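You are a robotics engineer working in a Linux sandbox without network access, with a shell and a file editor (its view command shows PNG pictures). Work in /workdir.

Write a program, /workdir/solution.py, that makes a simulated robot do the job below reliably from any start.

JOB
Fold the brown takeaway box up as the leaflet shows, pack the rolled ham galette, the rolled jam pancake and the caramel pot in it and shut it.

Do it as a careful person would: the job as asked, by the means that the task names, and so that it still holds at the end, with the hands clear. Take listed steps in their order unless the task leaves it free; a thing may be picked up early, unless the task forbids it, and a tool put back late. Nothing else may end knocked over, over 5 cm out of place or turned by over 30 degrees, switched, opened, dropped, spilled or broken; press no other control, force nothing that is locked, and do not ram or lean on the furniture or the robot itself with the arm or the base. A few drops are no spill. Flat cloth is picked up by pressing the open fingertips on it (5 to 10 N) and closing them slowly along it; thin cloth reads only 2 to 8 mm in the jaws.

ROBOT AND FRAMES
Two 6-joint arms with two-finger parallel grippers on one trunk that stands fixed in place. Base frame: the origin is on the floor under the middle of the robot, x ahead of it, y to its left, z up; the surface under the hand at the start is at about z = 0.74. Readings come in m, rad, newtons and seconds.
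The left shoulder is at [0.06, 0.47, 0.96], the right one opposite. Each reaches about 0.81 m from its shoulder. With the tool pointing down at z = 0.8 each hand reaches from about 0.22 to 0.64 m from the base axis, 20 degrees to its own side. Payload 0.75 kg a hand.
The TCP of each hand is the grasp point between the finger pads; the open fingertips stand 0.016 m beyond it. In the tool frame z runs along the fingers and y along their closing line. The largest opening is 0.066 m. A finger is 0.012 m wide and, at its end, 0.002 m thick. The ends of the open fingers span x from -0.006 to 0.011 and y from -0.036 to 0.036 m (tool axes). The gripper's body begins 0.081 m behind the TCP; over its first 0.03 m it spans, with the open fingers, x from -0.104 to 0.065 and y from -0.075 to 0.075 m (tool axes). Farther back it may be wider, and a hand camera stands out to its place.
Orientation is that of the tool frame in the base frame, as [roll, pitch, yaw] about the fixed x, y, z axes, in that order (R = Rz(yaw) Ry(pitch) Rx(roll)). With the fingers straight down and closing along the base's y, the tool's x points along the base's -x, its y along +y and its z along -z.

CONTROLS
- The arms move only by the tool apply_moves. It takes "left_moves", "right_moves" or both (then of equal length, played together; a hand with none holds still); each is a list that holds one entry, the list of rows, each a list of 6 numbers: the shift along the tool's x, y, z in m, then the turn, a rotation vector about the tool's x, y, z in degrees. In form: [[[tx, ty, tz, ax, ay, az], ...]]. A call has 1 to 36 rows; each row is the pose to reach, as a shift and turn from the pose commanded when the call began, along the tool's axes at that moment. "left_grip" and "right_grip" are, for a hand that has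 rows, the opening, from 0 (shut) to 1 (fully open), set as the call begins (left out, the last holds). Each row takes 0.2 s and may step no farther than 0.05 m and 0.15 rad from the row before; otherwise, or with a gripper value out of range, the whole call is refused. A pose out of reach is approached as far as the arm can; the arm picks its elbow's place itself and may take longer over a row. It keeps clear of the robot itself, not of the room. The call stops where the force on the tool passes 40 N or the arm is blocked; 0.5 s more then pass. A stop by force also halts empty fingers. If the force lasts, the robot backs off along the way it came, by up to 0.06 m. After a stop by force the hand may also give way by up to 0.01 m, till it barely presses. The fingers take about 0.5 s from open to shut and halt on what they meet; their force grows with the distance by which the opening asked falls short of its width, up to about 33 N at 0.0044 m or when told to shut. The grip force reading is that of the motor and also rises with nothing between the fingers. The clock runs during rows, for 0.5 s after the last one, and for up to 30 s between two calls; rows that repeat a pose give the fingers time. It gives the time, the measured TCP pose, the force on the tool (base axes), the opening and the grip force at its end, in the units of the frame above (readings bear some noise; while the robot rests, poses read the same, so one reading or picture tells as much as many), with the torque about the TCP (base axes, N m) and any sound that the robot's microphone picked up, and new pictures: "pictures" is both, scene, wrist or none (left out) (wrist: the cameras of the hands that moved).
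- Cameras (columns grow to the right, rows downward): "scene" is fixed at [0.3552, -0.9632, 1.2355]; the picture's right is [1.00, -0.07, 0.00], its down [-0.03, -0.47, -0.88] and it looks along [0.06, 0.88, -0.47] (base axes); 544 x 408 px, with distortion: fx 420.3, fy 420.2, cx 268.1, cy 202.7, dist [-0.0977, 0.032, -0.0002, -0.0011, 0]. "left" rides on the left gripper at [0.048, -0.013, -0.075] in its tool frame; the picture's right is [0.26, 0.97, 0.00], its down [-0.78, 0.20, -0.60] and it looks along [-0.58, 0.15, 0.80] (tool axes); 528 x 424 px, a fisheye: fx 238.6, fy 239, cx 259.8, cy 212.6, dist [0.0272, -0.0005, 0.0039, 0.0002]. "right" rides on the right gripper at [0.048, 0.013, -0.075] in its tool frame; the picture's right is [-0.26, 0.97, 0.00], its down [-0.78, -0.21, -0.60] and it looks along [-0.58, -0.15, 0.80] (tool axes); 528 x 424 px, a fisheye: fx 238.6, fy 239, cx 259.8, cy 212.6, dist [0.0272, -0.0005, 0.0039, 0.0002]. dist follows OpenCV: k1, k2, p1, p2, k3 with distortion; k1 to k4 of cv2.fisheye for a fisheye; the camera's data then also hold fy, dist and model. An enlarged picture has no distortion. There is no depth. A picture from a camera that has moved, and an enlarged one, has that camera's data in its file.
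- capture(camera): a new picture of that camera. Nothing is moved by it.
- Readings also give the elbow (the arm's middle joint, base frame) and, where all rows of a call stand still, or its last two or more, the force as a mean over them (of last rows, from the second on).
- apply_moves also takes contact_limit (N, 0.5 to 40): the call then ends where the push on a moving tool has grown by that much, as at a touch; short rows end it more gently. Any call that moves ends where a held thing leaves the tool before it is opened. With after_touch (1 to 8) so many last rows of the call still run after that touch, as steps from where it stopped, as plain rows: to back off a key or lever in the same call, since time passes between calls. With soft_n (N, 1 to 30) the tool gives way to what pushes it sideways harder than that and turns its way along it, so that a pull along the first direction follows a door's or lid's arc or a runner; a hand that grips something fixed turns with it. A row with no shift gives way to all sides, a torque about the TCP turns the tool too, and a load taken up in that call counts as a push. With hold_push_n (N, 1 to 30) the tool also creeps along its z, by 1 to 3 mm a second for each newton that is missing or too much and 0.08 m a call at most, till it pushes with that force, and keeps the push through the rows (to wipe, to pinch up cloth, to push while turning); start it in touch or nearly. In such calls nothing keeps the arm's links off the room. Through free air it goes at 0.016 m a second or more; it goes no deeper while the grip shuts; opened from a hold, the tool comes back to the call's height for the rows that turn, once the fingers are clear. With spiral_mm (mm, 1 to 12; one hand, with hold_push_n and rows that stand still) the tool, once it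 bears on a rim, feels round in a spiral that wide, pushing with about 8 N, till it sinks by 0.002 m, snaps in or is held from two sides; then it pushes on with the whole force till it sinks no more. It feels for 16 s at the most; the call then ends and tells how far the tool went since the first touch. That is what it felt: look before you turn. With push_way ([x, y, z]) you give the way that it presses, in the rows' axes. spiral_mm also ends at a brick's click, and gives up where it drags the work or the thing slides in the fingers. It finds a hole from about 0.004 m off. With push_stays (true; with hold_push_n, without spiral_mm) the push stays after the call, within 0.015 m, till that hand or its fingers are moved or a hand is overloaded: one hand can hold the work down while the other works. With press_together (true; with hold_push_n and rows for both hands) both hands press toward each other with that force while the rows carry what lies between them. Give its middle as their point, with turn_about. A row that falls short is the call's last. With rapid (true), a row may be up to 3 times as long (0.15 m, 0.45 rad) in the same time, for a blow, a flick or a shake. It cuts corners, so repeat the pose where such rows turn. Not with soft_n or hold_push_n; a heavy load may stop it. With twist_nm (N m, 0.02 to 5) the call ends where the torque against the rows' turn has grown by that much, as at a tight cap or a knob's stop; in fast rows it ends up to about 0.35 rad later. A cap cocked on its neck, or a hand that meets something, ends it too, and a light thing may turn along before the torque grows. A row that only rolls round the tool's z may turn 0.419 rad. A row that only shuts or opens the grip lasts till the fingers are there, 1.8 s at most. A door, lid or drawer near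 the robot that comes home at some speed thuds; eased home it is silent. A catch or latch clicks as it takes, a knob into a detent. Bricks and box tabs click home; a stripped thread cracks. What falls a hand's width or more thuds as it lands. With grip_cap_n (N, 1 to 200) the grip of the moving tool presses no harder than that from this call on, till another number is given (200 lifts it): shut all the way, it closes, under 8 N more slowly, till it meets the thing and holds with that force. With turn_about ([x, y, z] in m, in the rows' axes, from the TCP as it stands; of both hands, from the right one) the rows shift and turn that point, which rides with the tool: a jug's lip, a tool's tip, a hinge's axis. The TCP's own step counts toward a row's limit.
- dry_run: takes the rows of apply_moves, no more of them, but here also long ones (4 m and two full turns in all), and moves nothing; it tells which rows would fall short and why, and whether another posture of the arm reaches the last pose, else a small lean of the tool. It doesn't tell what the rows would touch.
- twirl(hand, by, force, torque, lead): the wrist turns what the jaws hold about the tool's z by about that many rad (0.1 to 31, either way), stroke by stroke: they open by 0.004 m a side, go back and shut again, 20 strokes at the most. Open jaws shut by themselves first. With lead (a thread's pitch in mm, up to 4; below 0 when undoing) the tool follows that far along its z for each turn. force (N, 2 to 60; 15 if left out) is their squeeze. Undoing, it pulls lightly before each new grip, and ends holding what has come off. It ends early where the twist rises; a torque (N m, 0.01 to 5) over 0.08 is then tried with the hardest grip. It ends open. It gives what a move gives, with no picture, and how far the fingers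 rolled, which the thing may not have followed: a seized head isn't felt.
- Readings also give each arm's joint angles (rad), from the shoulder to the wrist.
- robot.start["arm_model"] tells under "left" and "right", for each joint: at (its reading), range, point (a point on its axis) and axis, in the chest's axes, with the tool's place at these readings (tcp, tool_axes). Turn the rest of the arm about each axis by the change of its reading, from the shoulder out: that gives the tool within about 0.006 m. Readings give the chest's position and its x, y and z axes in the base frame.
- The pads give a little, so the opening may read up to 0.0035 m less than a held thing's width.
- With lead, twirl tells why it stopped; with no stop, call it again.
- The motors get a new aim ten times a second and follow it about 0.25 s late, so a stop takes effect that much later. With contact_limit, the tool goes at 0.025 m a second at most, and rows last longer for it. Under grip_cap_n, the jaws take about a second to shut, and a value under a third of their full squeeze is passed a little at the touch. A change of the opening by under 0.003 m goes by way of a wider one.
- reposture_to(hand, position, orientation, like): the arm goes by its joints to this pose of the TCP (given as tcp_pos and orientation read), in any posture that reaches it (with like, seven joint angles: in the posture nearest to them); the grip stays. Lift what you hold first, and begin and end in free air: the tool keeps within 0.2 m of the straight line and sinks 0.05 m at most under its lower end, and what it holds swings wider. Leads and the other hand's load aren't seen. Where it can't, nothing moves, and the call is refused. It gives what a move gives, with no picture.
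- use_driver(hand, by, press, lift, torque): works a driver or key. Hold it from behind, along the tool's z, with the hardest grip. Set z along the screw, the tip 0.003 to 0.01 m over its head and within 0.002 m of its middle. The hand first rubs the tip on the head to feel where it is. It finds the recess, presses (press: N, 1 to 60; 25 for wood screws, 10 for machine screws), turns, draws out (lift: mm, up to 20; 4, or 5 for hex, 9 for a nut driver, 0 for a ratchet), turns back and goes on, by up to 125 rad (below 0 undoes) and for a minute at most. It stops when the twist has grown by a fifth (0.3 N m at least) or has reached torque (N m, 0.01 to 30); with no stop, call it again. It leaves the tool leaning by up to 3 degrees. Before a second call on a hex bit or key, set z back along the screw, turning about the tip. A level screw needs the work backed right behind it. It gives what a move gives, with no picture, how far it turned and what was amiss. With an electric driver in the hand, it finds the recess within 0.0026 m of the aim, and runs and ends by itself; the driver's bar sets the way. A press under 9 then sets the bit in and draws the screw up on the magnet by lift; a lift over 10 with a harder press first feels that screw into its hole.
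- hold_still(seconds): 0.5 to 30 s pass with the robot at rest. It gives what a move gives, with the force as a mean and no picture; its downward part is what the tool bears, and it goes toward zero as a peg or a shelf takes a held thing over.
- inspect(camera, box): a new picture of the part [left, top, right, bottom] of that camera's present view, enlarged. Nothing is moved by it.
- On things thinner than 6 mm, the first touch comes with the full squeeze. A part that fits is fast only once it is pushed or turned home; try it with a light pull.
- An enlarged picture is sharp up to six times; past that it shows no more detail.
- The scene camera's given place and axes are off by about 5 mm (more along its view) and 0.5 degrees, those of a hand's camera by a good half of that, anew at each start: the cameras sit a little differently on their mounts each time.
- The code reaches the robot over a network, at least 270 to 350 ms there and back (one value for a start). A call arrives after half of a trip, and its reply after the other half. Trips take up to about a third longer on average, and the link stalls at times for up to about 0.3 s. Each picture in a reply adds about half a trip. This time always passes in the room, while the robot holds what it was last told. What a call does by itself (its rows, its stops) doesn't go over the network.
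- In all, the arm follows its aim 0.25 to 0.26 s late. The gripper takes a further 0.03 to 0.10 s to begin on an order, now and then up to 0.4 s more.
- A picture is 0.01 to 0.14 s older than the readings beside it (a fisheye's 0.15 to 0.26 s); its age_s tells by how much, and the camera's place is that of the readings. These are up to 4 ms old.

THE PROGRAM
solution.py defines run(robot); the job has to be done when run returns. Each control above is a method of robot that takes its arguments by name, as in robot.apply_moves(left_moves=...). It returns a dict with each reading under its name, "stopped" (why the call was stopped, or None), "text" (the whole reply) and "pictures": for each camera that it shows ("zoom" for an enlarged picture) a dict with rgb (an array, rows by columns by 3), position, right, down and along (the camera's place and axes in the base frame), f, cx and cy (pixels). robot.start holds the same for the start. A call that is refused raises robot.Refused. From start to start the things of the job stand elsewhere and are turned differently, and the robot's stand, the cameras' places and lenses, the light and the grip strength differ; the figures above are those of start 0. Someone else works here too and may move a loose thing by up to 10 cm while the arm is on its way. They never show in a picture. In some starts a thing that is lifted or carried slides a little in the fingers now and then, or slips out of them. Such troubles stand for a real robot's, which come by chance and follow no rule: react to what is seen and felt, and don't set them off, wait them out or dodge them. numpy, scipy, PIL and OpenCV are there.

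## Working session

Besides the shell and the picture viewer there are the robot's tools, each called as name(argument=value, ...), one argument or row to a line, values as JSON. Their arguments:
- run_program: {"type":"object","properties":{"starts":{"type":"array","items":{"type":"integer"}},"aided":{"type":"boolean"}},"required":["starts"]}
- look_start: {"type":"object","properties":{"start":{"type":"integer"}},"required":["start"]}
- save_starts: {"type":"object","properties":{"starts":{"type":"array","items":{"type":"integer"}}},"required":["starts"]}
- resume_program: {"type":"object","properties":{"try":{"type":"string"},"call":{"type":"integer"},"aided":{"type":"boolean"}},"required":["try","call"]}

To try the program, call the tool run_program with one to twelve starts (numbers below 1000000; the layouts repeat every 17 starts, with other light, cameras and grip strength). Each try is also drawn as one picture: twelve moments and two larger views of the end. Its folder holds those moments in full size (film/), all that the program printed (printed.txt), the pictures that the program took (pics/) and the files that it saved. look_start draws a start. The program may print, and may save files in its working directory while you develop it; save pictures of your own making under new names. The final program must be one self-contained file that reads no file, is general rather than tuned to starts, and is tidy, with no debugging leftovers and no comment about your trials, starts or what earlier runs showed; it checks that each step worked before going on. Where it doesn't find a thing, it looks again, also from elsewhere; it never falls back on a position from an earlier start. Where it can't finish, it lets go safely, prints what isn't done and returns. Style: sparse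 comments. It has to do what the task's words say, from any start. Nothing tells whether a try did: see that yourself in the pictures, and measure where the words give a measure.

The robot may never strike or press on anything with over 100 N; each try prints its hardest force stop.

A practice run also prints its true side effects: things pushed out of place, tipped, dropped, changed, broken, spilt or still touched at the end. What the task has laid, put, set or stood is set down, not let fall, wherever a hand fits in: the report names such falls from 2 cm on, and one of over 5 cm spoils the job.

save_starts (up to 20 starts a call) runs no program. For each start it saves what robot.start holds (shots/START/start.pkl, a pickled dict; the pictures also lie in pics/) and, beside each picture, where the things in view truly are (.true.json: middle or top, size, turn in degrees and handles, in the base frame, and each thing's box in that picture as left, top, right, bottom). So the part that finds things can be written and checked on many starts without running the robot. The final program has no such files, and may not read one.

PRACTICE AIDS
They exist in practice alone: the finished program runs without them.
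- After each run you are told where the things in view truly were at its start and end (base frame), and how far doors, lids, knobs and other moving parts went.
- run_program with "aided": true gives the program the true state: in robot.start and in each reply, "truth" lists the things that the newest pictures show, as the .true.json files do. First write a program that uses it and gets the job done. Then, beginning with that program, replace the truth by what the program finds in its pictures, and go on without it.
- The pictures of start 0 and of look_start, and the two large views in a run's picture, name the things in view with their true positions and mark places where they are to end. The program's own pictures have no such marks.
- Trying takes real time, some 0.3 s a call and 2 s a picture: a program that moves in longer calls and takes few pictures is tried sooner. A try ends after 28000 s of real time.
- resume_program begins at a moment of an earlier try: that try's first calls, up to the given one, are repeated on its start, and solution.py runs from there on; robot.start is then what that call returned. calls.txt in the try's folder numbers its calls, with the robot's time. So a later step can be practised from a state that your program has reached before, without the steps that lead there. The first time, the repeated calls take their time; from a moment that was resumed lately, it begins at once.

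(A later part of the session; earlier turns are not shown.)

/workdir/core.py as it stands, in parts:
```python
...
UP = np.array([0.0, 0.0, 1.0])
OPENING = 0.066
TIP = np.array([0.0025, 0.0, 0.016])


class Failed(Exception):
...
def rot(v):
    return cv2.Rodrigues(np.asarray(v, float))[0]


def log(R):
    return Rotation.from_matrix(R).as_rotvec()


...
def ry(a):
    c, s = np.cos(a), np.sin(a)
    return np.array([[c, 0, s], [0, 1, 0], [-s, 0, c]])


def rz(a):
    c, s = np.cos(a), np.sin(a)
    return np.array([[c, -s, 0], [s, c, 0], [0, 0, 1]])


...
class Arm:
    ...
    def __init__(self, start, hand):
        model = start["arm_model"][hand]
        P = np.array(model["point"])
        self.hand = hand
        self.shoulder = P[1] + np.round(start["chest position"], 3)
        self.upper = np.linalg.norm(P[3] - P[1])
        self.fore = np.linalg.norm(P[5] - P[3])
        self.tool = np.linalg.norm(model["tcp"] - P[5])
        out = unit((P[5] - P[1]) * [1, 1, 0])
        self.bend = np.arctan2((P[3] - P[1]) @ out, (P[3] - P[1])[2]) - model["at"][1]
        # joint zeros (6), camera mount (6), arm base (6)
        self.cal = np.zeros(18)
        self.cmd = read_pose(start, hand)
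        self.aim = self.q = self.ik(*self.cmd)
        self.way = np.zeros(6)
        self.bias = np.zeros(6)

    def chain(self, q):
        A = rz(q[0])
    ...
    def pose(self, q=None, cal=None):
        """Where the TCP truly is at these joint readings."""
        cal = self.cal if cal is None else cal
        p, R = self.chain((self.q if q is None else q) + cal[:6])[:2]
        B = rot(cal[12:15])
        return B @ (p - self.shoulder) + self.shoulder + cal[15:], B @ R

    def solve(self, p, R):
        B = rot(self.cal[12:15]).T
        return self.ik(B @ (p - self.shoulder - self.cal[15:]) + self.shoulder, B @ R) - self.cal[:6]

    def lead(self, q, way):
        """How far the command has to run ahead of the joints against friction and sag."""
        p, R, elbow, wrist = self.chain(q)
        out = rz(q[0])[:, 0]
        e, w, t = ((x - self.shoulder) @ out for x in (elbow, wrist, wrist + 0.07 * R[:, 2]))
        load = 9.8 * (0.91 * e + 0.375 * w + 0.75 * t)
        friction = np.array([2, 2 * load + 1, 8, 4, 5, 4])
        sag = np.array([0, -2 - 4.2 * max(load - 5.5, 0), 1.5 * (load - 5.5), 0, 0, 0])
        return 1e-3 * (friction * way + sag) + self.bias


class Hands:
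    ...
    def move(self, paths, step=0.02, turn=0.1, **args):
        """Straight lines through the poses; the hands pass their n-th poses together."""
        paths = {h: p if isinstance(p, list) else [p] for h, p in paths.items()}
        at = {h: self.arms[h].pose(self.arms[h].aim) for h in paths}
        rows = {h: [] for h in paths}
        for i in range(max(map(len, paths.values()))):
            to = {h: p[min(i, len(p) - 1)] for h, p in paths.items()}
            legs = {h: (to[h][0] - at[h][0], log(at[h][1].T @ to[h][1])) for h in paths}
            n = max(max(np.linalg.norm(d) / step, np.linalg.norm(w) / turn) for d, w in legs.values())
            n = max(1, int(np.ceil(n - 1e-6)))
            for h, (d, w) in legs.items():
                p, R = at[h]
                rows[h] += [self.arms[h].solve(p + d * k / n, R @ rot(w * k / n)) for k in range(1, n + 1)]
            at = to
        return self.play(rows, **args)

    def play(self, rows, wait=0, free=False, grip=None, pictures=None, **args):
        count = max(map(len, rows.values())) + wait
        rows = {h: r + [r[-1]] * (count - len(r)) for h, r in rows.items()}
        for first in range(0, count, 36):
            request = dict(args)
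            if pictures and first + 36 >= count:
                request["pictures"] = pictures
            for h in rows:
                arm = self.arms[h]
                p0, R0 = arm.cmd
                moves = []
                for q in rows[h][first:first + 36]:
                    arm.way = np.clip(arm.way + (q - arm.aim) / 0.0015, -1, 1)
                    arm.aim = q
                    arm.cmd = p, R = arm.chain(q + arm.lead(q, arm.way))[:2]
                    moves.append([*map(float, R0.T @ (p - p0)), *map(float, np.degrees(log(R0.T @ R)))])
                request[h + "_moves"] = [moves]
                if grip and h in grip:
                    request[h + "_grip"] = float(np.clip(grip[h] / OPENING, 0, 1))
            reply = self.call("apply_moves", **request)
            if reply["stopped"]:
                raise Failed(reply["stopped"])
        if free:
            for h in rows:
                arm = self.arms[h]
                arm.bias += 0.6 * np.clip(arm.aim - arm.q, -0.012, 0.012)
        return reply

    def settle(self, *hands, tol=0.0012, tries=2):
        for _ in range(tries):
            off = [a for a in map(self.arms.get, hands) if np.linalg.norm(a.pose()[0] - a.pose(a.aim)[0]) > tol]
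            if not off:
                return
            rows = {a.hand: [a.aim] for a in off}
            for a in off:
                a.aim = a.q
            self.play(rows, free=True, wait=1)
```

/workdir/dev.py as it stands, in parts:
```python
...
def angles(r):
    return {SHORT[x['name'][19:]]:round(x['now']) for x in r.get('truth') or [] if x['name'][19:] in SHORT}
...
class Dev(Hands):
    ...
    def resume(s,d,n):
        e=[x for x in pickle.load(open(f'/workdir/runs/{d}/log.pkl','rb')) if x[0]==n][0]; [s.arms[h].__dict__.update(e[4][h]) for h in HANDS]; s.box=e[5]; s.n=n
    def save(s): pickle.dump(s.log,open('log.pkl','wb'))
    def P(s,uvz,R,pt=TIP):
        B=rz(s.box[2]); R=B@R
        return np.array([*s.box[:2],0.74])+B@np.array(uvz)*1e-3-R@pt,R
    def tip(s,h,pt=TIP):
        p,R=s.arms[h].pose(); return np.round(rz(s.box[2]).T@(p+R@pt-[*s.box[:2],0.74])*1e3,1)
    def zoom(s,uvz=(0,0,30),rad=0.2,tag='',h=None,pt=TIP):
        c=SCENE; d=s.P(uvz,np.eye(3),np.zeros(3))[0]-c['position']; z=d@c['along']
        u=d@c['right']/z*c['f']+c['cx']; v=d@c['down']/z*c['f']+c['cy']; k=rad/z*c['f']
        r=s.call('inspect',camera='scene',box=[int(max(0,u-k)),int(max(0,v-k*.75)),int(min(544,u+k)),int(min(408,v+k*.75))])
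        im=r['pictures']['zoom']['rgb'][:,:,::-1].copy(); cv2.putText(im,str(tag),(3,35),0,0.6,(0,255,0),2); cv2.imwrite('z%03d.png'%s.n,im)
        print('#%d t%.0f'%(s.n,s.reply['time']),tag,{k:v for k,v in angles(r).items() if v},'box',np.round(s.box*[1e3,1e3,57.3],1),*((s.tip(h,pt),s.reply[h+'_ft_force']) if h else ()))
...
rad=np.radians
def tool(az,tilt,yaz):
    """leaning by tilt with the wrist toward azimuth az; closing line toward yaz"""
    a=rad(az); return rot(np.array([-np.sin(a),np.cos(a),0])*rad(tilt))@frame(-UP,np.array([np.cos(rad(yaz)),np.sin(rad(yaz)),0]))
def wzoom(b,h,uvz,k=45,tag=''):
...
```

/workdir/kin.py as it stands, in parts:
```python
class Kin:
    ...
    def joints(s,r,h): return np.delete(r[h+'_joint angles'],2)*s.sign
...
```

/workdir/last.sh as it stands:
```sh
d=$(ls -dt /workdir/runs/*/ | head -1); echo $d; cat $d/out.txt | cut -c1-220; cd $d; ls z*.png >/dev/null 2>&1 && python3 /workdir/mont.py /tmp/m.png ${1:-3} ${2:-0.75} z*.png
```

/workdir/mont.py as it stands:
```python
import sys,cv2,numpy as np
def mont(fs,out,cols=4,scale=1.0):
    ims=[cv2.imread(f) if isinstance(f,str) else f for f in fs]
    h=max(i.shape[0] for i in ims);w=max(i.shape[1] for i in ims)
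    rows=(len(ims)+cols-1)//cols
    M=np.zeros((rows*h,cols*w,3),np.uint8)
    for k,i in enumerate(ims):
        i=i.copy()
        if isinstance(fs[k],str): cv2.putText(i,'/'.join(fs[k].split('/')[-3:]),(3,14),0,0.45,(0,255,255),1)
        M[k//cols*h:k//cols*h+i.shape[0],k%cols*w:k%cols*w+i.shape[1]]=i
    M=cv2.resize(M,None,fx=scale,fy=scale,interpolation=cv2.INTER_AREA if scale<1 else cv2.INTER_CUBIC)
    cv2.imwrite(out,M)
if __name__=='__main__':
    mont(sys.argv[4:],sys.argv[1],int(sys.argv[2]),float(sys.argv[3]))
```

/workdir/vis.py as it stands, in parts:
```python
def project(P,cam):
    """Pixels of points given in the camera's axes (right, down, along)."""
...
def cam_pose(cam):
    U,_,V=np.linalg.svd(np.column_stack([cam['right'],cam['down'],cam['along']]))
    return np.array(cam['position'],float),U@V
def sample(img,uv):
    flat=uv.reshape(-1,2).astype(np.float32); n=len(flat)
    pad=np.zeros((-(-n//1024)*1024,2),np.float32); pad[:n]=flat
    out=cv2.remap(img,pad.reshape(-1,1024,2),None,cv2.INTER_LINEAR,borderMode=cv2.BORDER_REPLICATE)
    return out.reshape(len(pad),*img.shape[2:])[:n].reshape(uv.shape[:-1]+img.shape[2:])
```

```bash
cd /workdir; python3 - <<'E'
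s=open('core.py').read()
s=s.replace("""        self.bias = np.zeros(6)
""","""        self.bias = np.zeros(6)
        self.push = np.zeros(3)
""")
s=s.replace("""        return 1e-3 * (friction * way + sag) + self.bias
""","""        side = rz(q[0])[:, 1]
        F = rz(q[0]) @ ry(q[1] + q[2])
        axes = np.array([UP, side, side, F[:, 2], F @ rz(q[3])[:, 1], R[:, 2]])
        levers = p + R @ TIP - np.array([self.shoulder, self.shoulder, elbow, wrist, wrist, wrist])
        give = np.cross(axes, levers) @ self.push / STIFFNESS
        return 1e-3 * (friction * way + sag) + self.bias + give
""").replace("against friction and sag","against friction, sag and the push")
s=s.replace("TIP = np.array([0.0025, 0.0, 0.016])\n","TIP = np.array([0.0025, 0.0, 0.016])\nSTIFFNESS = np.array([350.0, 250.0, 250.0, 80.0, 110.0, 30.0])\n")
s=s.replace('''"""Straight lines through the poses; the hands pass their n-th poses together."""''','''"""Straight lines through (position, axes[, push]); the hands pass their n-th poses together."""''')
s=s.replace("at = {h: self.arms[h].pose(self.arms[h].aim) for h in paths}","at = {h: (*a.pose(a.aim), a.push) for h, a in self.arms.items()}")
s=s.replace("to = {h: p[min(i, len(p) - 1)] for h, p in paths.items()}","to = {h: (*p[min(i, len(p) - 1)], np.zeros(3))[:3] for h, p in paths.items()}")
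s=s.replace("""            legs = {h: (to[h][0] - at[h][0], log(at[h][1].T @ to[h][1])) for h in paths}
            n = max(max(np.linalg.norm(d) / step, np.linalg.norm(w) / turn) for d, w in legs.values())
""","""            legs = {h: (to[h][0] - at[h][0], log(at[h][1].T @ to[h][1]), to[h][2] - at[h][2]) for h in paths}
            n = max((np.linalg.norm(leg, axis=1) / [step, turn, 6.0]).max() for leg in legs.values())
""")
s=s.replace("""            for h, (d, w) in legs.items():
                p, R = at[h]
                rows[h] += [self.arms[h].solve(p + d * k / n, R @ rot(w * k / n)) for k in range(1, n + 1)]
""","""            for h, (d, w, df) in legs.items():
                p, R, f = at[h]
                rows[h] += [(self.arms[h].solve(p + d * t, R @ rot(w * t)), f + df * t) for t in np.arange(1, n + 1) / n]
""")
s=s.replace("for q in rows[h][first:first + 36]:","for q, arm.push in rows[h][first:first + 36]:").replace("rows = {a.hand: [a.aim] for a in off}","rows = {a.hand: [(a.aim, a.push)] for a in off}")
open('core.py','w').write(s)
s=open('dev.py').read()
s=s.replace("def P(s,uvz,R,pt=TIP):","def P(s,uvz,R,pt=TIP,f=(0,0,0)):").replace("*1e-3-R@pt,R\n","*1e-3-R@pt,R,B@np.array(f,float)\n")
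open('dev.py','w').write(s)
E
cat > exp.py <<'E'
START=12
def go(b):
    b.resume('009_start12',6)
    RH=tool(0,0,90)
    def hold(u,v,f):
        b.move({'right':b.P((u,v,25),RH)},free=True); b.move({'right':b.P((u,v,8),RH)},step=0.005,free=True)
        b.move({'right':[b.P((u,v,3),RH),b.P((u,v,3),RH,f=(0,0,-f))]},step=0.003); print('hold',b.tip('right'),b.reply['right_ft_force'])
    F=TIP+[0,0.033,0]
    def st(t):
        box=b.box; a=wzoom(b,'right',b.tip('left',F),60,t); c=np.round(b.box*[1e3,1e3,57.3],1); b.box=box
        print(t,a,c,'L',b.tip('left',F),b.reply['left_ft_force']); return a
    RH=tool(-90,20,180)
    hold(-105,0,18)
    for phi,push in((55,8),(10,8)):
        RL=tool(90,phi,90); u=-112
        b.move({'left':b.P((u,146,25),RL,F)},grip={'left':0.066},free=True,pictures='wrist')
        b.move({'left':b.P((u,146,6),RL,F)},step=0.005,free=True)
        b.move({'left':[b.P((u,146,0),RL,F,(0,0,-5)),b.P((u,140,0),RL,F,(0,-3,-5)),b.P((u,140,0),RL,F,(0,-push,-3))]},step=0.002); st((phi,'in'))
        for z in(2,5,10):
            b.move({'left':b.P((u,140-z*z/120,z),RL,F,(0,-push,1))},step=0.002); a=st((phi,z))
        if a.get('EFn',0)>5: break
    else: return
    def arc(a0,a1,r=52): return [b.P((u,81+r*np.cos(rad(a)),1.5+r*np.sin(rad(a))),RL,F) for a in np.linspace(a0,a1,int(abs(a1-a0)/5)+1)[1:]]
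    b.move({'left':arc(10,40,55)}); st(40)
    b.move({'left':b.P((u,150,30),RL,F)},step=0.005); st('back')
E
cat core.py dev.py exp.py > solution.py
```

```text
(no output)
```

resume_program(
  try="009_start12",
  call=6,
  aided=true,
)

```text
start 12: the program ran to its end; ended at 40 s after 17 calls; force stops 0; side effects: crepe box back is still touched; picture: runs/011_start12/film.png
truly, at the start (base frame, m): brown takeaway box middle [0.4, -0.122, 0.741], turned 179.0 degrees; rolled ham galette middle [0.539, 0.119, 0.752], turned 26.0 degrees; brown takeaway box inside top [0.4, -0.124, 0.743], turned 179.0 degrees; rolled jam pancake middle [0.425, 0.163, 0.752], turned -98.0 degrees; caramel pot middle [0.336, 0.225, 0.749], turned 149.0 degrees; brown takeaway box inner wall middle [0.402, 0.048, 0.741], turned to -0.0 degrees (shut 90.0, open 0.0); brown takeaway box wall top middle [0.402, 0.019, 0.741], turned to -0.0 degrees (shut 90.0, open 0.0); brown takeaway box front wall middle [0.401, -0.011, 0.741], turned to -0.0 degrees (shut 90.0, open 0.0); brown takeaway box right front ear middle [0.281, -0.01, 0.741], turned to -0.0 degrees (shut 90.0, open 0.0); brown takeaway box right side middle [0.279, -0.12, 0.741], turned to 0.0 degrees (shut 90.0, open 0.0); brown takeaway box left front ear middle [0.522, -0.014, 0.741], turned to -0.0 degrees (shut 90.0, open 0.0); brown takeaway box right back ear middle [0.278, -0.23, 0.741], turned to 0.0 degrees (shut 90.0, open 0.0); brown takeaway box back wall middle [0.398, -0.233, 0.741], turned to -0.0 degrees (shut 90.0, open 0.0); brown takeaway box right lid wing middle [0.287, -0.34, 0.741], turned to 0.0 degrees (shut 90.0, open 0.0); brown takeaway box left side middle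 [0.52, -0.124, 0.741], turned to 0.0 degrees (shut 90.0, open 0.0); brown takeaway box lid middle [0.397, -0.338, 0.741], turned to 0.0 degrees (shut 90.0, open 0.0)
truly, at the end (base frame, m): brown takeaway box middle [0.384, -0.106, 0.741], turned 179.0 degrees; rolled ham galette middle [0.539, 0.119, 0.752], turned 26.0 degrees; brown takeaway box inside top [0.384, -0.108, 0.743], turned 179.0 degrees; rolled jam pancake middle [0.425, 0.163, 0.752], turned -98.0 degrees; caramel pot middle [0.336, 0.225, 0.749], turned 149.0 degrees; brown takeaway box back wall middle [0.382, -0.217, 0.741], turned to -0.1 degrees (shut 90.0, open 0.0); brown takeaway box right front ear middle [0.267, 0.007, 0.742], turned to -0.0 degrees (shut 90.0, open 0.0); brown takeaway box right back ear middle [0.261, -0.213, 0.742], turned to 0.1 degrees (shut 90.0, open 0.0); brown takeaway box lid middle [0.379, -0.322, 0.742], turned to 0.5 degrees (shut 90.0, open 0.0); brown takeaway box right lid wing middle [0.269, -0.323, 0.742], turned to 0.2 degrees (shut 90.0, open 0.0); brown takeaway box wall top middle [0.388, 0.035, 0.742], turned to -0.0 degrees (shut 90.0, open 0.0); brown takeaway box inner wall middle [0.388, 0.064, 0.742], turned to -0.0 degrees (shut 90.0, open 0.0); brown takeaway box front wall middle [0.387, 0.005, 0.742], turned to -0.0 degrees (shut 90.0, open 0.0); brown takeaway box left back ear middle [0.502, -0.219, 0.742], turned to 0.1 degrees (shut 90.0, open 0.0); brown takeaway box right side middle [0.264, -0.103, 0.742], turned to 0.2 degrees (shut 90.0, open 0.0); brown takeaway box left lid wing middle [0.489, -0.328, 0.742], turned to 0.1 degrees (shut 90.0, open 0.0)
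truly, parts that move: brown takeaway box inner wall turns from 90 (shut) to 0 (open) degrees: -0 at the start, -0 to -0 on the way, -0 at the end; brown takeaway box wall top turns from 90 (shut) to 0 (open) degrees: -0 at the start, -0 to -0 on the way, -0 at the end; brown takeaway box front wall turns from 90 (shut) to 0 (open) degrees: -0 at the start, -0 to -0 on the way, -0 at the end; brown takeaway box right front ear turns from 90 (shut) to 0 (open) degrees: -0 at the start, -0 to 10.5 on the way, -0 at the end; brown takeaway box right side turns from 90 (shut) to 0 (open) degrees: 0 at the start, 0 to 0.2 on the way, 0.2 at the end; brown takeaway box left front ear turns from 90 (shut) to 0 (open) degrees: -0 at the start, -0 to -0 on the way, 0 at the end; brown takeaway box right back ear turns from 90 (shut) to 0 (open) degrees: 0 at the start, 0 to 0.1 on the way, 0.1 at the end; brown takeaway box back wall turns from 90 (shut) to 0 (open) degrees: -0 at the start, -0.1 to -0 on the way, -0.1 at the end
```

```bash
cd /workdir; sh last.sh 5 0.5
```

```text
/workdir/runs/011_start12/
hold [ -30.2 -123.1    2.5] [-17.1, -10.0, 31.9]
(55, 'in') {'L': 0.5, 'Wn': 0.2} [ 384.  -106.    -1.3] L [-108.3  138.9    1.4] [-5.0, 10.6, 11.2]
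(55, 2) {'EFn': 2.3, 'L': 0.5, 'Wn': 0.2} [ 384.  -106.    -1.3] L [-108.4  138.8    3.7] [0.3, 3.0, -9.7]
(55, 5) {'EFn': 4.7, 'L': 0.5, 'Wn': 0.2, 'Sn': 0.2} [ 384.  -106.    -1.3] L [-108.2  138.6    6.4] [4.2, -0.5, -11.0]
(55, 10) {'EFn': 10.5, 'L': 0.5, 'Wn': 0.2, 'Sn': 0.2} [ 384.  -106.    -1.3] L [-108.   137.9   12.5] [5.0, -2.3, -10.1]
40 {'L': 0.5, 'Wn': 0.2, 'Sn': 0.2} [ 384.  -106.    -1.3] L [-111.2  123.9   36.1] [-0.6, 1.1, -7.6]
back {'L': 0.5, 'Wn': 0.2, 'Sn': 0.2} [ 384.  -106.    -1.3] L [-111.6  150.3   28.5] [5.5, -6.6, -7.8]
```

View /tmp/m.png

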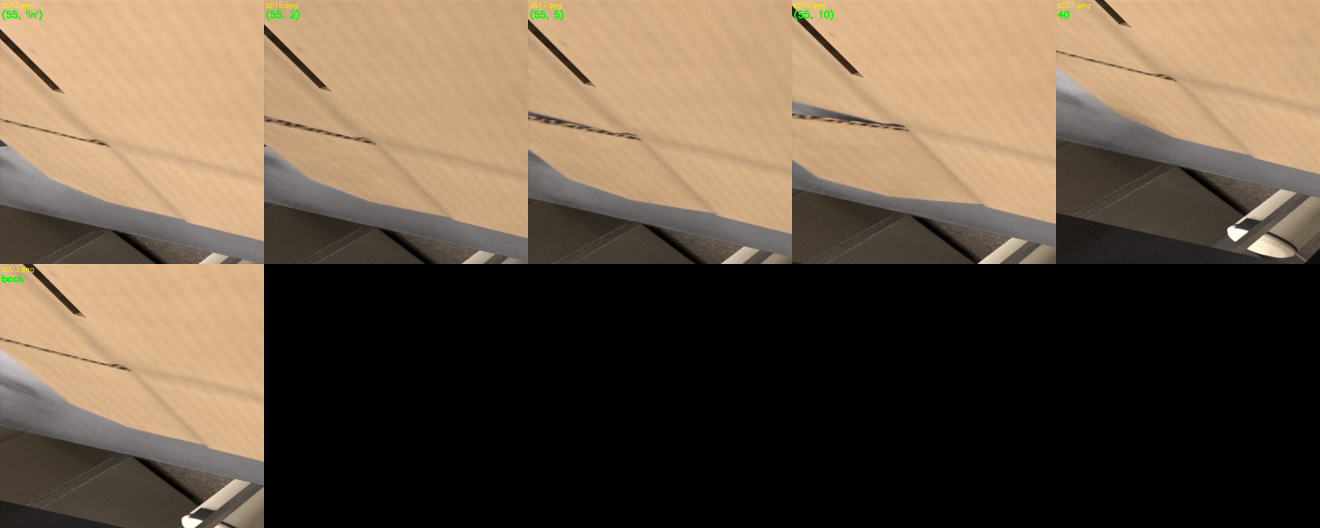

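```bash
cd /workdir; python3 - <<'E'
s=open('core.py').read()
s=s.replace("""        self.bend = np""","""        self.limits = np.delete(model["range"], 2, 0)
        self.bend = np""")
s=s.replace("""    def lead(self""","""    def room(self, q):
        \"\"\"Least distance of the joints from their limits and from the stretched elbow.\"\"\"
        return min((q - self.limits[:, 0]).min(), (self.limits[:, 1] - q).min(), q[2] - self.bend - 0.2)

    def lead(self""")
s=s.replace("""        for first in range(0, count, 36):
""","""        for h, r in rows.items():
            if min(self.arms[h].room(q) for q, _ in r) < 0:
                raise Failed(f"the {h} arm does not reach {min((q for q, _ in r), key=self.arms[h].room).round(2)}")
        for first in range(0, count, 36):
""")
s=s.replace("""    def play(self""","""    def swing(self, goals, **args):
        \"\"\"Straight lines of the fingertips through free air; the wrist turns by its joints.\"\"\"
        ends = {h: self.arms[h].solve(*g[:2]) for h, g in goals.items()}
        tips = {h: (self.arms[h].tip(self.arms[h].aim), g[0] + g[1] @ TIP) for h, g in goals.items()}
        n = 2 + int(max(max(np.abs(ends[h] - self.arms[h].aim)[[0, 3, 4, 5]].sum() / 0.12,
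                            np.linalg.norm(tips[h][1] - tips[h][0]) / 0.03) for h in goals))
        rows = {h: [] for h in goals}
        for h, (a, b) in tips.items():
            arm = self.arms[h]
            for t in np.append(np.arange(1, n) / n, [1 - 0.3 / n, 1]):
                R = arm.pose(arm.aim + (ends[h] - arm.aim) * t)[1]
                rows[h].append((arm.solve(a + (b - a) * t - R @ TIP, R), np.zeros(3)))
        return self.play(rows, free=True, **args)

    def play(self""")
s=s.replace("""    def solve(self""","""    def tip(self, q=None):
        p, R = self.pose(q)
        return p + R @ TIP

    def solve(self""")
open('core.py','w').write(s)
E
cat > exp.py <<'E'
START=12
def go(b):
    b.resume('009_start12',6)
    def hold(h,u,v,f,RH,z=3):
        b.swing({h:b.P((u,v,30),RH)},grip={h:0}); b.move({h:b.P((u,v,z+5),RH)},step=0.005,free=True)
        b.move({h:[b.P((u,v,z),RH),b.P((u,v,z),RH,f=(0,0,-f))]},step=0.003); print('hold',b.tip(h),b.reply[h+'_ft_force'])
    F=TIP+[0,0.033,0]
    def st(t,h='left'):
        box=b.box; b.zoom(tag=t,h=h,pt=F); b.box=box
    hold('right',-105,-40,15,tool(-90,20,0),5); b.zoom()
    RL=tool(90,20,90); u=-112
    b.swing({'left':b.P((u,146,25),RL,F)},grip={'left':0.066})
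    b.move({'left':b.P((u,146,6),RL,F)},step=0.005,free=True)
    b.move({'left':[b.P((u,146,0),RL,F,(0,0,-4)),b.P((u,141,0),RL,F,(0,-3,-4)),b.P((u,141,0),RL,F,(0,-8,-3))]},step=0.002); st('in')
    def arc(a0,a1,r,f): return [b.P((u,81+r*np.cos(rad(a)),1.5+r*np.sin(rad(a))),RL,F,(0,-f*np.cos(rad(a)),-f*np.sin(rad(a)))) for a in np.linspace(a0,a1,int(abs(a1-a0)/3)+1)[1:]]
    for a in(0,20,40): b.move({'left':arc(a,a+20,60,7)}); st(a+20)
    b.move({'left':b.P((u,150,70),RL,F)},step=0.005); st('back')
    b.move({'right':b.P((-105,-40,50),tool(-90,20,0))})
    RR=ry(rad(20))@tool(-90,5,0); v=-50
    b.swing({'right':b.P((154,v,30),RR,F)},grip={'right':0.066})
    hold('left',-15,v,20,tool(120,45,30),7); b.zoom()
    b.move({'right':b.P((154,v,6),RR,F)},step=0.005,free=True)
    b.move({'right':[b.P((153,v,0),RR,F,(0,0,-4)),b.P((148,v,0),RR,F,(-3,0,-4)),b.P((148,v,0),RR,F,(-8,0,-3))]},step=0.002); st('in','right')
    def arc(a0,a1,r,f): return [b.P((94+r*np.cos(rad(a)),v,1.5+r*np.sin(rad(a))),RR,F,(-f*np.cos(rad(a)),0,-f*np.sin(rad(a)))) for a in np.linspace(a0,a1,int(abs(a1-a0)/3)+1)[1:]]
    for a0,a1 in((0,6),(6,12),(12,24),(24,40),(40,60)): b.move({'right':arc(a0,a1,54,8)}); st(a1,'right')
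    b.move({'right':b.P((140,v,70),RR,F)},step=0.005); st('back','right')
E
cat core.py dev.py exp.py > solution.py
```

```text
(no output)
```

resume_program(
  try="009_start12",
  call=6,
  aided=true,
)

```text
start 12: the program ran to its end; ended at 74 s after 37 calls; force stops 0; side effects: crepe box is still touched; picture: runs/012_start12/film.png
truly, at the start (base frame, m): brown takeaway box middle [0.4, -0.122, 0.741], turned 179.0 degrees; rolled ham galette middle [0.539, 0.119, 0.752], turned 26.0 degrees; brown takeaway box inside top [0.4, -0.124, 0.743], turned 179.0 degrees; rolled jam pancake middle [0.425, 0.163, 0.752], turned -98.0 degrees; caramel pot middle [0.336, 0.225, 0.749], turned 149.0 degrees; brown takeaway box inner wall middle [0.402, 0.048, 0.741], turned to -0.0 degrees (shut 90.0, open 0.0); brown takeaway box wall top middle [0.402, 0.019, 0.741], turned to -0.0 degrees (shut 90.0, open 0.0); brown takeaway box front wall middle [0.401, -0.011, 0.741], turned to -0.0 degrees (shut 90.0, open 0.0); brown takeaway box right front ear middle [0.281, -0.01, 0.741], turned to -0.0 degrees (shut 90.0, open 0.0); brown takeaway box right side middle [0.279, -0.12, 0.741], turned to 0.0 degrees (shut 90.0, open 0.0); brown takeaway box left front ear middle [0.522, -0.014, 0.741], turned to -0.0 degrees (shut 90.0, open 0.0); brown takeaway box right back ear middle [0.278, -0.23, 0.741], turned to 0.0 degrees (shut 90.0, open 0.0); brown takeaway box back wall middle [0.398, -0.233, 0.741], turned to -0.0 degrees (shut 90.0, open 0.0); brown takeaway box right lid wing middle [0.287, -0.34, 0.741], turned to 0.0 degrees (shut 90.0, open 0.0); brown takeaway box left side middle [0.52, -0.124, 0.741], turned to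 0.0 degrees (shut 90.0, open 0.0); brown takeaway box lid middle [0.397, -0.338, 0.741], turned to 0.0 degrees (shut 90.0, open 0.0)
truly, at the end (base frame, m): brown takeaway box middle [0.37, -0.113, 0.741], turned 178.0 degrees; rolled ham galette middle [0.539, 0.119, 0.752], turned 26.0 degrees; brown takeaway box inside top [0.37, -0.115, 0.743], turned 178.0 degrees; rolled jam pancake middle [0.425, 0.163, 0.752], turned -98.0 degrees; brown takeaway box back wall middle [0.367, -0.224, 0.741], turned to 0.1 degrees (shut 90.0, open 0.0); brown takeaway box left back ear middle [0.487, -0.227, 0.742], turned to 0.1 degrees (shut 90.0, open 0.0); brown takeaway box left side middle [0.49, -0.117, 0.742], turned to 1.2 degrees (shut 90.0, open 0.0); brown takeaway box right side middle [0.249, -0.11, 0.742], turned to 0.1 degrees (shut 90.0, open 0.0); brown takeaway box right back ear middle [0.246, -0.22, 0.742], turned to 0.1 degrees (shut 90.0, open 0.0); brown takeaway box front wall middle [0.373, -0.003, 0.742], turned to 0.0 degrees (shut 90.0, open 0.0); brown takeaway box lid middle [0.364, -0.33, 0.742], turned to -0.1 degrees (shut 90.0, open 0.0); brown takeaway box right front ear middle [0.252, 0.0, 0.742], turned to 0.0 degrees (shut 90.0, open 0.0); brown takeaway box wall top middle [0.374, 0.027, 0.742], turned to -0.0 degrees (shut 90.0, open 0.0); brown takeaway box left lid wing middle [0.474, -0.336, 0.742], turned to 0.1 degrees (shut 90.0, open 0.0); brown takeaway box left front ear middle [0.493, -0.007, 0.742], turned to 0.0 degrees (shut 90.0, open 0.0); brown takeaway box right lid wing middle [0.254, -0.33, 0.742], turned to 0.1 degrees (shut 90.0, open 0.0)
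truly, parts that move: brown takeaway box inner wall turns from 90 (shut) to 0 (open) degrees: -0 at the start, -0 to -0 on the way, -0 at the end; brown takeaway box wall top turns from 90 (shut) to 0 (open) degrees: -0 at the start, -0 to -0 on the way, -0 at the end; brown takeaway box front wall turns from 90 (shut) to 0 (open) degrees: -0 at the start, -0 to -0 on the way, 0 at the end; brown takeaway box right front ear turns from 90 (shut) to 0 (open) degrees: -0 at the start, -0 to -0 on the way, 0 at the end; brown takeaway box right side turns from 90 (shut) to 0 (open) degrees: 0 at the start, 0 to 0.1 on the way, 0.1 at the end; brown takeaway box left front ear turns from 90 (shut) to 0 (open) degrees: -0 at the start, -0 to -0 on the way, 0 at the end; brown takeaway box right back ear turns from 90 (shut) to 0 (open) degrees: 0 at the start, 0 to 0.1 on the way, 0.1 at the end; brown takeaway box back wall turns from 90 (shut) to 0 (open) degrees: -0 at the start, -0 to 0.1 on the way, 0.1 at the end
```

```bash
cd /workdir; sh last.sh 5 0.5
```

```text
/workdir/runs/012_start12/
hold [-106.3  -40.1    3.8] [-2.7, -4.3, 16.7]
#10 t22  {} box [ 370.4 -112.8   -1.6]
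#14 t30 in {} box [ 370.6 -112.6   -1.6] [-111.1  139.9    0.1] [-6.1, 13.7, 6.5]
#16 t33 20 {} box [ 370.8 -112.8   -1.6] [-111.9  133.3   24.6] [-0.3, -0.6, -7.4]
#18 t35 40 {} box [ 370.8 -112.8   -1.6] [-113.1  124.6   39.2] [-0.6, 1.2, -5.8]
#20 t38 60 {} box [ 370.8 -112.8   -1.6] [-114.4  113.3   46.6] [-5.7, 10.5, 2.0]
#22 t41 back {} box [ 370.8 -112.8   -1.6] [-113.1  148.3   70.2] [7.0, -10.7, -3.9]
hold [-14.6 -50.3   6.2] [-3.9, 9.1, 23.9]
#28 t55  {} box [ 370.  -113.2   -1.5]
#31 t60 in {} box [ 370.  -113.2   -1.5] [148.  -51.7   0.9] [14.2, 5.1, -3.4]
#33 t62 6 {'Sp': 1} box [ 369.8 -113.2   -1.6] [138.1 -46.7   5.7] [9.5, 5.0, -5.3]
#35 t64 12 {'Sp': 1} box [ 369.8 -113.2   -1.6] [136.8 -46.7   9. ] [19.6, 11.4, -7.1]
#37 t66 24 {'Sp': 1} box [ 369.8 -113.2   -1.6] [132.3 -49.1  17.9] [19.3, 11.1, -5.7]
#39 t68 40 {'Sp': 1} box [ 369.8 -113.2   -1.6] [127.7 -50.5  28.5] [19.5, 10.6, -5.9]
#41 t71 60 {'Sp': 1} box [ 369.8 -113.2   -1.6] [114.2 -51.9  39.5] [17.7, 10.2, -4.7]
#43 t73 back {'Sp': 1} box [ 369.8 -113.2   -1.6] [139.3 -50.7  69.3] [-17.8, -8.6, 1.0]
```

```bash
cd /workdir
cat >> dev.py <<'E'
def hold(b,h,u,v,f,RH,z=3):
    b.swing({h:b.P((u,v,30),RH)},grip={h:0}); b.move({h:b.P((u,v,z+5),RH)},step=0.005,free=True)
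    b.move({h:[b.P((u,v,z),RH),b.P((u,v,z),RH,f=(0,0,-f))]},step=0.003); print('hold',b.tip(h),b.reply[h+'_ft_force'])
E
cat > exp.py <<'E'
START=12
def go(b):
    b.resume('012_start12',28)
    F=TIP+[0,0.033,0]; h='right'; v=-50
    def st(t): b.zoom((140,v,20),0.08,tag=t,h=h,pt=F); return angles(b.log[-1][3]).get('Sp',0)
    for az,phi,roll,f in((-55,58,0,8),(-55,58,0,16),(-40,62,0,12),(-60,45,0,12),(-55,58,8,12),(-55,58,-8,12),(-55,25,0,12)):
        R=tool(az,phi,az)@rz(rad(roll))
        b.swing({h:b.P((160,v,25),R,F)},grip={h:0.066})
        b.move({h:b.P((160,v,6),R,F)},step=0.005,free=True)
        b.move({h:[b.P((158,v,0.5),R,F,(0,0,-6)),b.P((151,v,0.5),R,F,(-4,0,-6)),b.P((147,v,0.5),R,F,(-f,0,-6))]},step=0.002); st((az,phi,roll,f))
        b.move({h:[b.P((144,v,4),R,F,(-3,0,0)),b.P((143,v,12),R,F,(-3,0,0))]},step=0.002); st('up')
        b.move({h:b.P((160,v,20),R,F)})
    for phi,cap in((10,3),(25,3),(25,6)):
        R=ry(rad(phi))@tool(-90,8,0)
        b.swing({h:b.P((154,v,25),R,F)},grip={h:0.066})
        b.move({h:b.P((154,v,6),R,F)},step=0.005,free=True)
        b.move({h:b.P((154,v,0.5),R,F,(0,0,-3))},step=0.002)
        b.move({h:b.P((154,v,0.5),R,F,(0,0,-2))},grip={h:0},grip_cap_n=cap,wait=4); st((phi,cap,b.reply['right_gripper_width']))
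        for z in(5,12):
            b.move({h:b.P((154,v,z),R,F)},step=0.002); st((z,b.reply['right_gripper_width']))
E
cat core.py dev.py exp.py > solution.py
```

```text
(no output)
```

resume_program(
  try="012_start12",
  call=28,
  aided=true,
)

```text
start 12: the program ran to its end; ended at 60 s after 1 calls; force stops 0; side effects: crepe box is still touched; picture: runs/013_start12/film.png
truly, at the start (base frame, m): brown takeaway box middle [0.4, -0.122, 0.741], turned 179.0 degrees; rolled ham galette middle [0.539, 0.119, 0.752], turned 26.0 degrees; brown takeaway box inside top [0.4, -0.124, 0.743], turned 179.0 degrees; rolled jam pancake middle [0.425, 0.163, 0.752], turned -98.0 degrees; caramel pot middle [0.336, 0.225, 0.749], turned 149.0 degrees; brown takeaway box inner wall middle [0.402, 0.048, 0.741], turned to -0.0 degrees (shut 90.0, open 0.0); brown takeaway box wall top middle [0.402, 0.019, 0.741], turned to -0.0 degrees (shut 90.0, open 0.0); brown takeaway box front wall middle [0.401, -0.011, 0.741], turned to -0.0 degrees (shut 90.0, open 0.0); brown takeaway box right front ear middle [0.281, -0.01, 0.741], turned to -0.0 degrees (shut 90.0, open 0.0); brown takeaway box right side middle [0.279, -0.12, 0.741], turned to 0.0 degrees (shut 90.0, open 0.0); brown takeaway box left front ear middle [0.522, -0.014, 0.741], turned to -0.0 degrees (shut 90.0, open 0.0); brown takeaway box right back ear middle [0.278, -0.23, 0.741], turned to 0.0 degrees (shut 90.0, open 0.0); brown takeaway box back wall middle [0.398, -0.233, 0.741], turned to -0.0 degrees (shut 90.0, open 0.0); brown takeaway box right lid wing middle [0.287, -0.34, 0.741], turned to 0.0 degrees (shut 90.0, open 0.0); brown takeaway box left side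 middle [0.52, -0.124, 0.741], turned to 0.0 degrees (shut 90.0, open 0.0); brown takeaway box lid middle [0.397, -0.338, 0.741], turned to 0.0 degrees (shut 90.0, open 0.0)
truly, at the end (base frame, m): brown takeaway box middle [0.37, -0.113, 0.741], turned 178.0 degrees; rolled ham galette middle [0.539, 0.119, 0.752], turned 26.0 degrees; brown takeaway box inside top [0.37, -0.115, 0.743], turned 178.0 degrees; rolled jam pancake middle [0.425, 0.163, 0.752], turned -98.0 degrees; caramel pot middle [0.336, 0.225, 0.749], turned 149.0 degrees; brown takeaway box back wall middle [0.367, -0.224, 0.741], turned to 0.1 degrees (shut 90.0, open 0.0); brown takeaway box left side middle [0.49, -0.117, 0.741], turned to 0.0 degrees (shut 90.0, open 0.0); brown takeaway box left back ear middle [0.487, -0.227, 0.741], turned to 0.1 degrees (shut 90.0, open 0.0); brown takeaway box right side middle [0.249, -0.11, 0.742], turned to 0.1 degrees (shut 90.0, open 0.0); brown takeaway box right back ear middle [0.246, -0.22, 0.742], turned to 0.1 degrees (shut 90.0, open 0.0); brown takeaway box front wall middle [0.373, -0.003, 0.742], turned to 0.0 degrees (shut 90.0, open 0.0); brown takeaway box left front ear middle [0.493, -0.007, 0.742], turned to 0.0 degrees (shut 90.0, open 0.0); brown takeaway box lid middle [0.364, -0.329, 0.742], turned to -0.1 degrees (shut 90.0, open 0.0); brown takeaway box right front ear middle [0.252, 0.0, 0.742], turned to 0.0 degrees (shut 90.0, open 0.0); brown takeaway box wall top middle [0.374, 0.027, 0.742], turned to -0.0 degrees (shut 90.0, open 0.0); brown takeaway box left lid wing middle [0.474, -0.336, 0.742], turned to 0.1 degrees (shut 90.0, open 0.0)
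truly, parts that move: brown takeaway box inner wall turns from 90 (shut) to 0 (open) degrees: -0 at the start, -0 to -0 on the way, -0 at the end; brown takeaway box wall top turns from 90 (shut) to 0 (open) degrees: -0 at the start, -0 to -0 on the way, -0 at the end; brown takeaway box front wall turns from 90 (shut) to 0 (open) degrees: -0 at the start, -0 to -0 on the way, 0 at the end; brown takeaway box right front ear turns from 90 (shut) to 0 (open) degrees: -0 at the start, -0 to -0 on the way, 0 at the end; brown takeaway box right side turns from 90 (shut) to 0 (open) degrees: 0 at the start, 0 to 0.1 on the way, 0.1 at the end; brown takeaway box left front ear turns from 90 (shut) to 0 (open) degrees: -0 at the start, -0 to -0 on the way, 0 at the end; brown takeaway box right back ear turns from 90 (shut) to 0 (open) degrees: 0 at the start, 0 to 0.1 on the way, 0.1 at the end; brown takeaway box back wall turns from 90 (shut) to 0 (open) degrees: -0 at the start, -0 to 0.1 on the way, 0.1 at the end
```

```bash
cd /workdir; sh last.sh 6 0.45
```

```text
/workdir/runs/013_start12/
Traceback (most recent call last):
  File "solution.py", line 263, in run
    try: go(b)
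         ~~^^^
  File "solution.py", line 289, in go
    b.move({h:b.P((160,v,6),R,F)},step=0.005,free=True)
    ~~~~~~^^^^^^^^^^^^^^^^^^^^^^^^^^^^^^^^^^^^^^^^^^^^^
  File "solution.py", line 163, in move
    return self.play(rows, **args)
           ~~~~~~~~~^^^^^^^^^^^^^^
  File "solution.py", line 184, in play
    raise Failed(f"the {h} arm does not reach {min((q for q, _ in r), key=self.arms[h].room).round(2)}")
<run_path>.Failed: the right arm does not reach [0.29 1.25 0.71 0.91 1.62 2.61]
```

```bash
cd /workdir; python3 - <<'E'
s=open('exp.py').read()
s=s.replace("((-55,58,0,8),(-55,58,0,16),(-40,62,0,12),(-60,45,0,12),(-55,58,8,12),(-55,58,-8,12),(-55,25,0,12))","((-63,58,0,8),(-63,58,0,16),(-66,63,0,12),(-60,45,0,12),(-63,58,8,12),(-63,58,-8,12),(-55,25,0,12))")
s=s.replace("        b.swing({h:b.P((160,v,25)","        if b.arms[h].room(b.arms[h].solve(*b.P((160,v,0),R,F)[:2]))<0.02: print('skip',az,phi); continue\n        b.swing({h:b.P((160,v,25)")
open('exp.py','w').write(s)
E
cat core.py dev.py exp.py > solution.py
```

```text
(no output)
```

resume_program(
  try="012_start12",
  call=28,
  aided=true,
)

```text
start 12: the program ran to its end; ended at 173 s after 76 calls; force stops 0; side effects: crepe box is still touched; picture: runs/014_start12/film.png
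truly, at the start (base frame, m): brown takeaway box middle [0.4, -0.122, 0.741], turned 179.0 degrees; rolled ham galette middle [0.539, 0.119, 0.752], turned 26.0 degrees; brown takeaway box inside top [0.4, -0.124, 0.743], turned 179.0 degrees; rolled jam pancake middle [0.425, 0.163, 0.752], turned -98.0 degrees; caramel pot middle [0.336, 0.225, 0.749], turned 149.0 degrees; brown takeaway box inner wall middle [0.402, 0.048, 0.741], turned to -0.0 degrees (shut 90.0, open 0.0); brown takeaway box wall top middle [0.402, 0.019, 0.741], turned to -0.0 degrees (shut 90.0, open 0.0); brown takeaway box front wall middle [0.401, -0.011, 0.741], turned to -0.0 degrees (shut 90.0, open 0.0); brown takeaway box right front ear middle [0.281, -0.01, 0.741], turned to -0.0 degrees (shut 90.0, open 0.0); brown takeaway box right side middle [0.279, -0.12, 0.741], turned to 0.0 degrees (shut 90.0, open 0.0); brown takeaway box left front ear middle [0.522, -0.014, 0.741], turned to -0.0 degrees (shut 90.0, open 0.0); brown takeaway box right back ear middle [0.278, -0.23, 0.741], turned to 0.0 degrees (shut 90.0, open 0.0); brown takeaway box back wall middle [0.398, -0.233, 0.741], turned to -0.0 degrees (shut 90.0, open 0.0); brown takeaway box right lid wing middle [0.287, -0.34, 0.741], turned to 0.0 degrees (shut 90.0, open 0.0); brown takeaway box left side middle [0.52, -0.124, 0.741], turned to 0.0 degrees (shut 90.0, open 0.0); brown takeaway box lid middle [0.397, -0.338, 0.741], turned to 0.0 degrees (shut 90.0, open 0.0)
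truly, at the end (base frame, m): brown takeaway box middle [0.368, -0.115, 0.741], turned 178.0 degrees; rolled ham galette middle [0.539, 0.119, 0.752], turned 26.0 degrees; brown takeaway box inside top [0.368, -0.116, 0.743], turned 178.0 degrees; rolled jam pancake middle [0.425, 0.163, 0.752], turned -98.0 degrees; caramel pot middle [0.336, 0.225, 0.749], turned 149.0 degrees; brown takeaway box left back ear middle [0.485, -0.229, 0.742], turned to 0.5 degrees (shut 90.0, open 0.0); brown takeaway box left side middle [0.489, -0.119, 0.741], turned to 0.0 degrees (shut 90.0, open 0.0); brown takeaway box back wall middle [0.364, -0.225, 0.741], turned to 0.1 degrees (shut 90.0, open 0.0); brown takeaway box right side middle [0.248, -0.11, 0.742], turned to 0.1 degrees (shut 90.0, open 0.0); brown takeaway box right back ear middle [0.244, -0.22, 0.742], turned to 0.2 degrees (shut 90.0, open 0.0); brown takeaway box front wall middle [0.373, -0.004, 0.742], turned to -0.0 degrees (shut 90.0, open 0.0); brown takeaway box left lid wing middle [0.47, -0.338, 0.742], turned to 0.1 degrees (shut 90.0, open 0.0); brown takeaway box left front ear middle [0.493, -0.009, 0.742], turned to -0.0 degrees (shut 90.0, open 0.0); brown takeaway box lid middle [0.36, -0.331, 0.742], turned to -0.1 degrees (shut 90.0, open 0.0); brown takeaway box right front ear middle [0.252, 0.0, 0.742], turned to 0.0 degrees (shut 90.0, open 0.0); brown takeaway box wall top middle [0.374, 0.026, 0.742], turned to -0.0 degrees (shut 90.0, open 0.0)
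truly, parts that move: brown takeaway box inner wall turns from 90 (shut) to 0 (open) degrees: -0 at the start, -0 to -0 on the way, -0 at the end; brown takeaway box wall top turns from 90 (shut) to 0 (open) degrees: -0 at the start, -0 to -0 on the way, -0 at the end; brown takeaway box front wall turns from 90 (shut) to 0 (open) degrees: -0 at the start, -0 to -0 on the way, -0 at the end; brown takeaway box right front ear turns from 90 (shut) to 0 (open) degrees: -0 at the start, -0 to -0 on the way, 0 at the end; brown takeaway box right side turns from 90 (shut) to 0 (open) degrees: 0 at the start, 0 to 0.1 on the way, 0.1 at the end; brown takeaway box left front ear turns from 90 (shut) to 0 (open) degrees: -0 at the start, -0 to -0 on the way, -0 at the end; brown takeaway box right back ear turns from 90 (shut) to 0 (open) degrees: 0 at the start, 0 to 0.2 on the way, 0.2 at the end; brown takeaway box back wall turns from 90 (shut) to 0 (open) degrees: -0 at the start, -0 to 0.1 on the way, 0.1 at the end
```

```bash
cd /workdir; sh last.sh 6 0.45
```

```text
/workdir/runs/014_start12/
#32 t64 (-63, 58, 0, 8) {} box [ 370.  -113.2   -1.5] [152.3 -55.5   1.9] [20.4, 3.6, -2.3]
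#34 t67 up {} box [ 369.8 -113.2   -1.6] [140.2 -47.8  12.8] [16.4, 5.1, -8.0]
#39 t74 (-63, 58, 0, 16) {} box [ 369.8 -113.2   -1.6] [152.6 -57.7   1.8] [24.6, 5.9, -1.9]
#41 t78 up {} box [ 369.8 -113.4   -1.6] [138.6 -47.4  11.7] [16.5, 5.6, -8.9]
#46 t85 (-66, 63, 0, 12) {} box [ 369.8 -113.4   -1.6] [152.6 -57.2   1.7] [22.7, 4.5, -1.7]
#48 t88 up {} box [ 369.8 -113.6   -1.6] [139.4 -48.6  11.7] [16.7, 3.9, -8.9]
#53 t96 (-60, 45, 0, 12) {} box [ 369.8 -113.6   -1.6] [152.1 -58.2   1.4] [24.2, 5.2, -1.4]
#55 t100 up {} box [ 369.6 -113.8   -1.6] [138.2 -49.7  10.9] [17.5, 6.7, -7.7]
#60 t108 (-63, 58, 8, 12) {} box [ 369.4 -113.8   -1.6] [152.7 -59.    2.2] [24.0, 3.5, -0.5]
#62 t111 up {} box [ 369.2 -113.8   -1.6] [138.5 -48.3  12.1] [16.6, 5.5, -8.1]
#67 t118 (-63, 58, -8, 12) {} box [ 369.2 -113.8   -1.6] [152.4 -57.9   2.5] [23.5, 4.4, -2.6]
#69 t121 up {} box [ 369.2 -114.    -1.8] [139.1 -48.5  12.5] [17.5, 5.3, -9.8]
#74 t131 (-55, 25, 0, 12) {} box [ 369.  -114.2   -2.1] [151.8 -53.7   0.7] [26.1, 8.7, -2.0]
#76 t134 up {'Sp': 1} box [ 368.6 -114.4   -2.2] [139.7 -46.8  12.9] [16.0, 9.0, -6.2]
#82 t144 (10, 3, 0.0491) {'Sp': 1} box [ 368.4 -114.8   -2.3] [156.6 -50.4  -0.6] [3.8, 1.5, 2.7]
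#84 t146 (5, 0.0362) {} box [ 368.4 -114.8   -2.3] [150.9 -51.4   5.8] [3.9, 1.8, -5.5]
#86 t148 (12, 0.0005) {} box [ 368.4 -114.8   -2.3] [152.7 -51.3  14.1] [13.4, 7.0, -6.1]
#91 t156 (25, 3, 0.0459) {'Sp': 1} box [ 368.4 -114.8   -2.3] [157.8 -53.7  -1.4] [-9.4, -4.9, 3.4]
#93 t158 (5, 0.0165) {} box [ 368.4 -114.8   -2.3] [155.2 -51.4   7.3] [11.3, 6.0, -6.6]
#95 t160 (12, 0.0) {} box [ 368.4 -114.8   -2.3] [155.9 -51.   15.3] [18.1, 8.6, -6.7]
#100 t168 (25, 6, 0.0413) {} box [ 368.4 -114.8   -2.3] [159.9 -55.1  -2.1] [-15.9, -9.1, 4.1]
#102 t170 (5, 0.0113) {} box [ 368.4 -114.8   -2.3] [154.1 -48.8   8. ] [15.5, 7.7, -6.3]
#104 t172 (12, 0.0) {} box [ 368.4 -114.8   -2.3] [152.1 -49.7  15.8] [-3.3, -0.9, -4.9]
```

```bash
cd /workdir
cat > t4.py <<'E'
for f in 'lib0 vis'.split(): exec(open(f+'.py').read())
from mont import mont
import json
ims=[]
xs=np.arange(0.9,0.0,-0.0036);ys=np.arange(0.6,-0.65,-0.0036)
P=np.stack(np.broadcast_arrays(xs[:,None],ys[None],0.74),-1)
for s in range(17):
    d=pickle.load(open(f'shots/{s}/start.pkl','rb')); cam=d['pictures']['scene']; p,R=cam_pose(cam)
    uv,ok=project((P-p)@R,cam); im=sample(cam['rgb'],uv)[:,:,::-1].copy(); im[~ok]=0
    for x in(0.2,0.4,0.6): cv2.line(im,(0,int((0.9-x)/0.0036)),(400,int((0.9-x)/0.0036)),(0,160,0))
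    for y in(-0.47,0,0.47): cv2.line(im,(int((0.6-y)/0.0036),0),(int((0.6-y)/0.0036),300),(0,160,0))
    cv2.putText(im,str(s),(3,15),0,0.5,(0,255,255)); ims.append(im)
    if s==0:
        for u,v in((191,101),(110,363),(108,395)):
            x=cv2.undistortPoints(np.array([[[u,v]]],float),np.array([[cam['f'],0,cam['cx']],[0,cam['fy'],cam['cy']],[0,0,1]]),cam['dist'])[0,0]; r=R@[*x,1]
            print([p+r*(z-p[2])/r[2] for z in(0.833,0.82,0.79)])
mont(ims,'/tmp/m.png',5,0.95)
E
python3 t4.py
```

```text
[array([0.17  , 0.6076, 0.833 ]), array([0.164 , 0.6583, 0.82  ]), array([0.1502, 0.7754, 0.79  ])]
[array([ 0.1884, -0.6091,  0.833 ]), array([ 0.183 , -0.5976,  0.82  ]), array([ 0.1706, -0.5712,  0.79  ])]
[array([ 0.1974, -0.6546,  0.833 ]), array([ 0.1923, -0.6446,  0.82  ]), array([ 0.1806, -0.6216,  0.79  ])]
```

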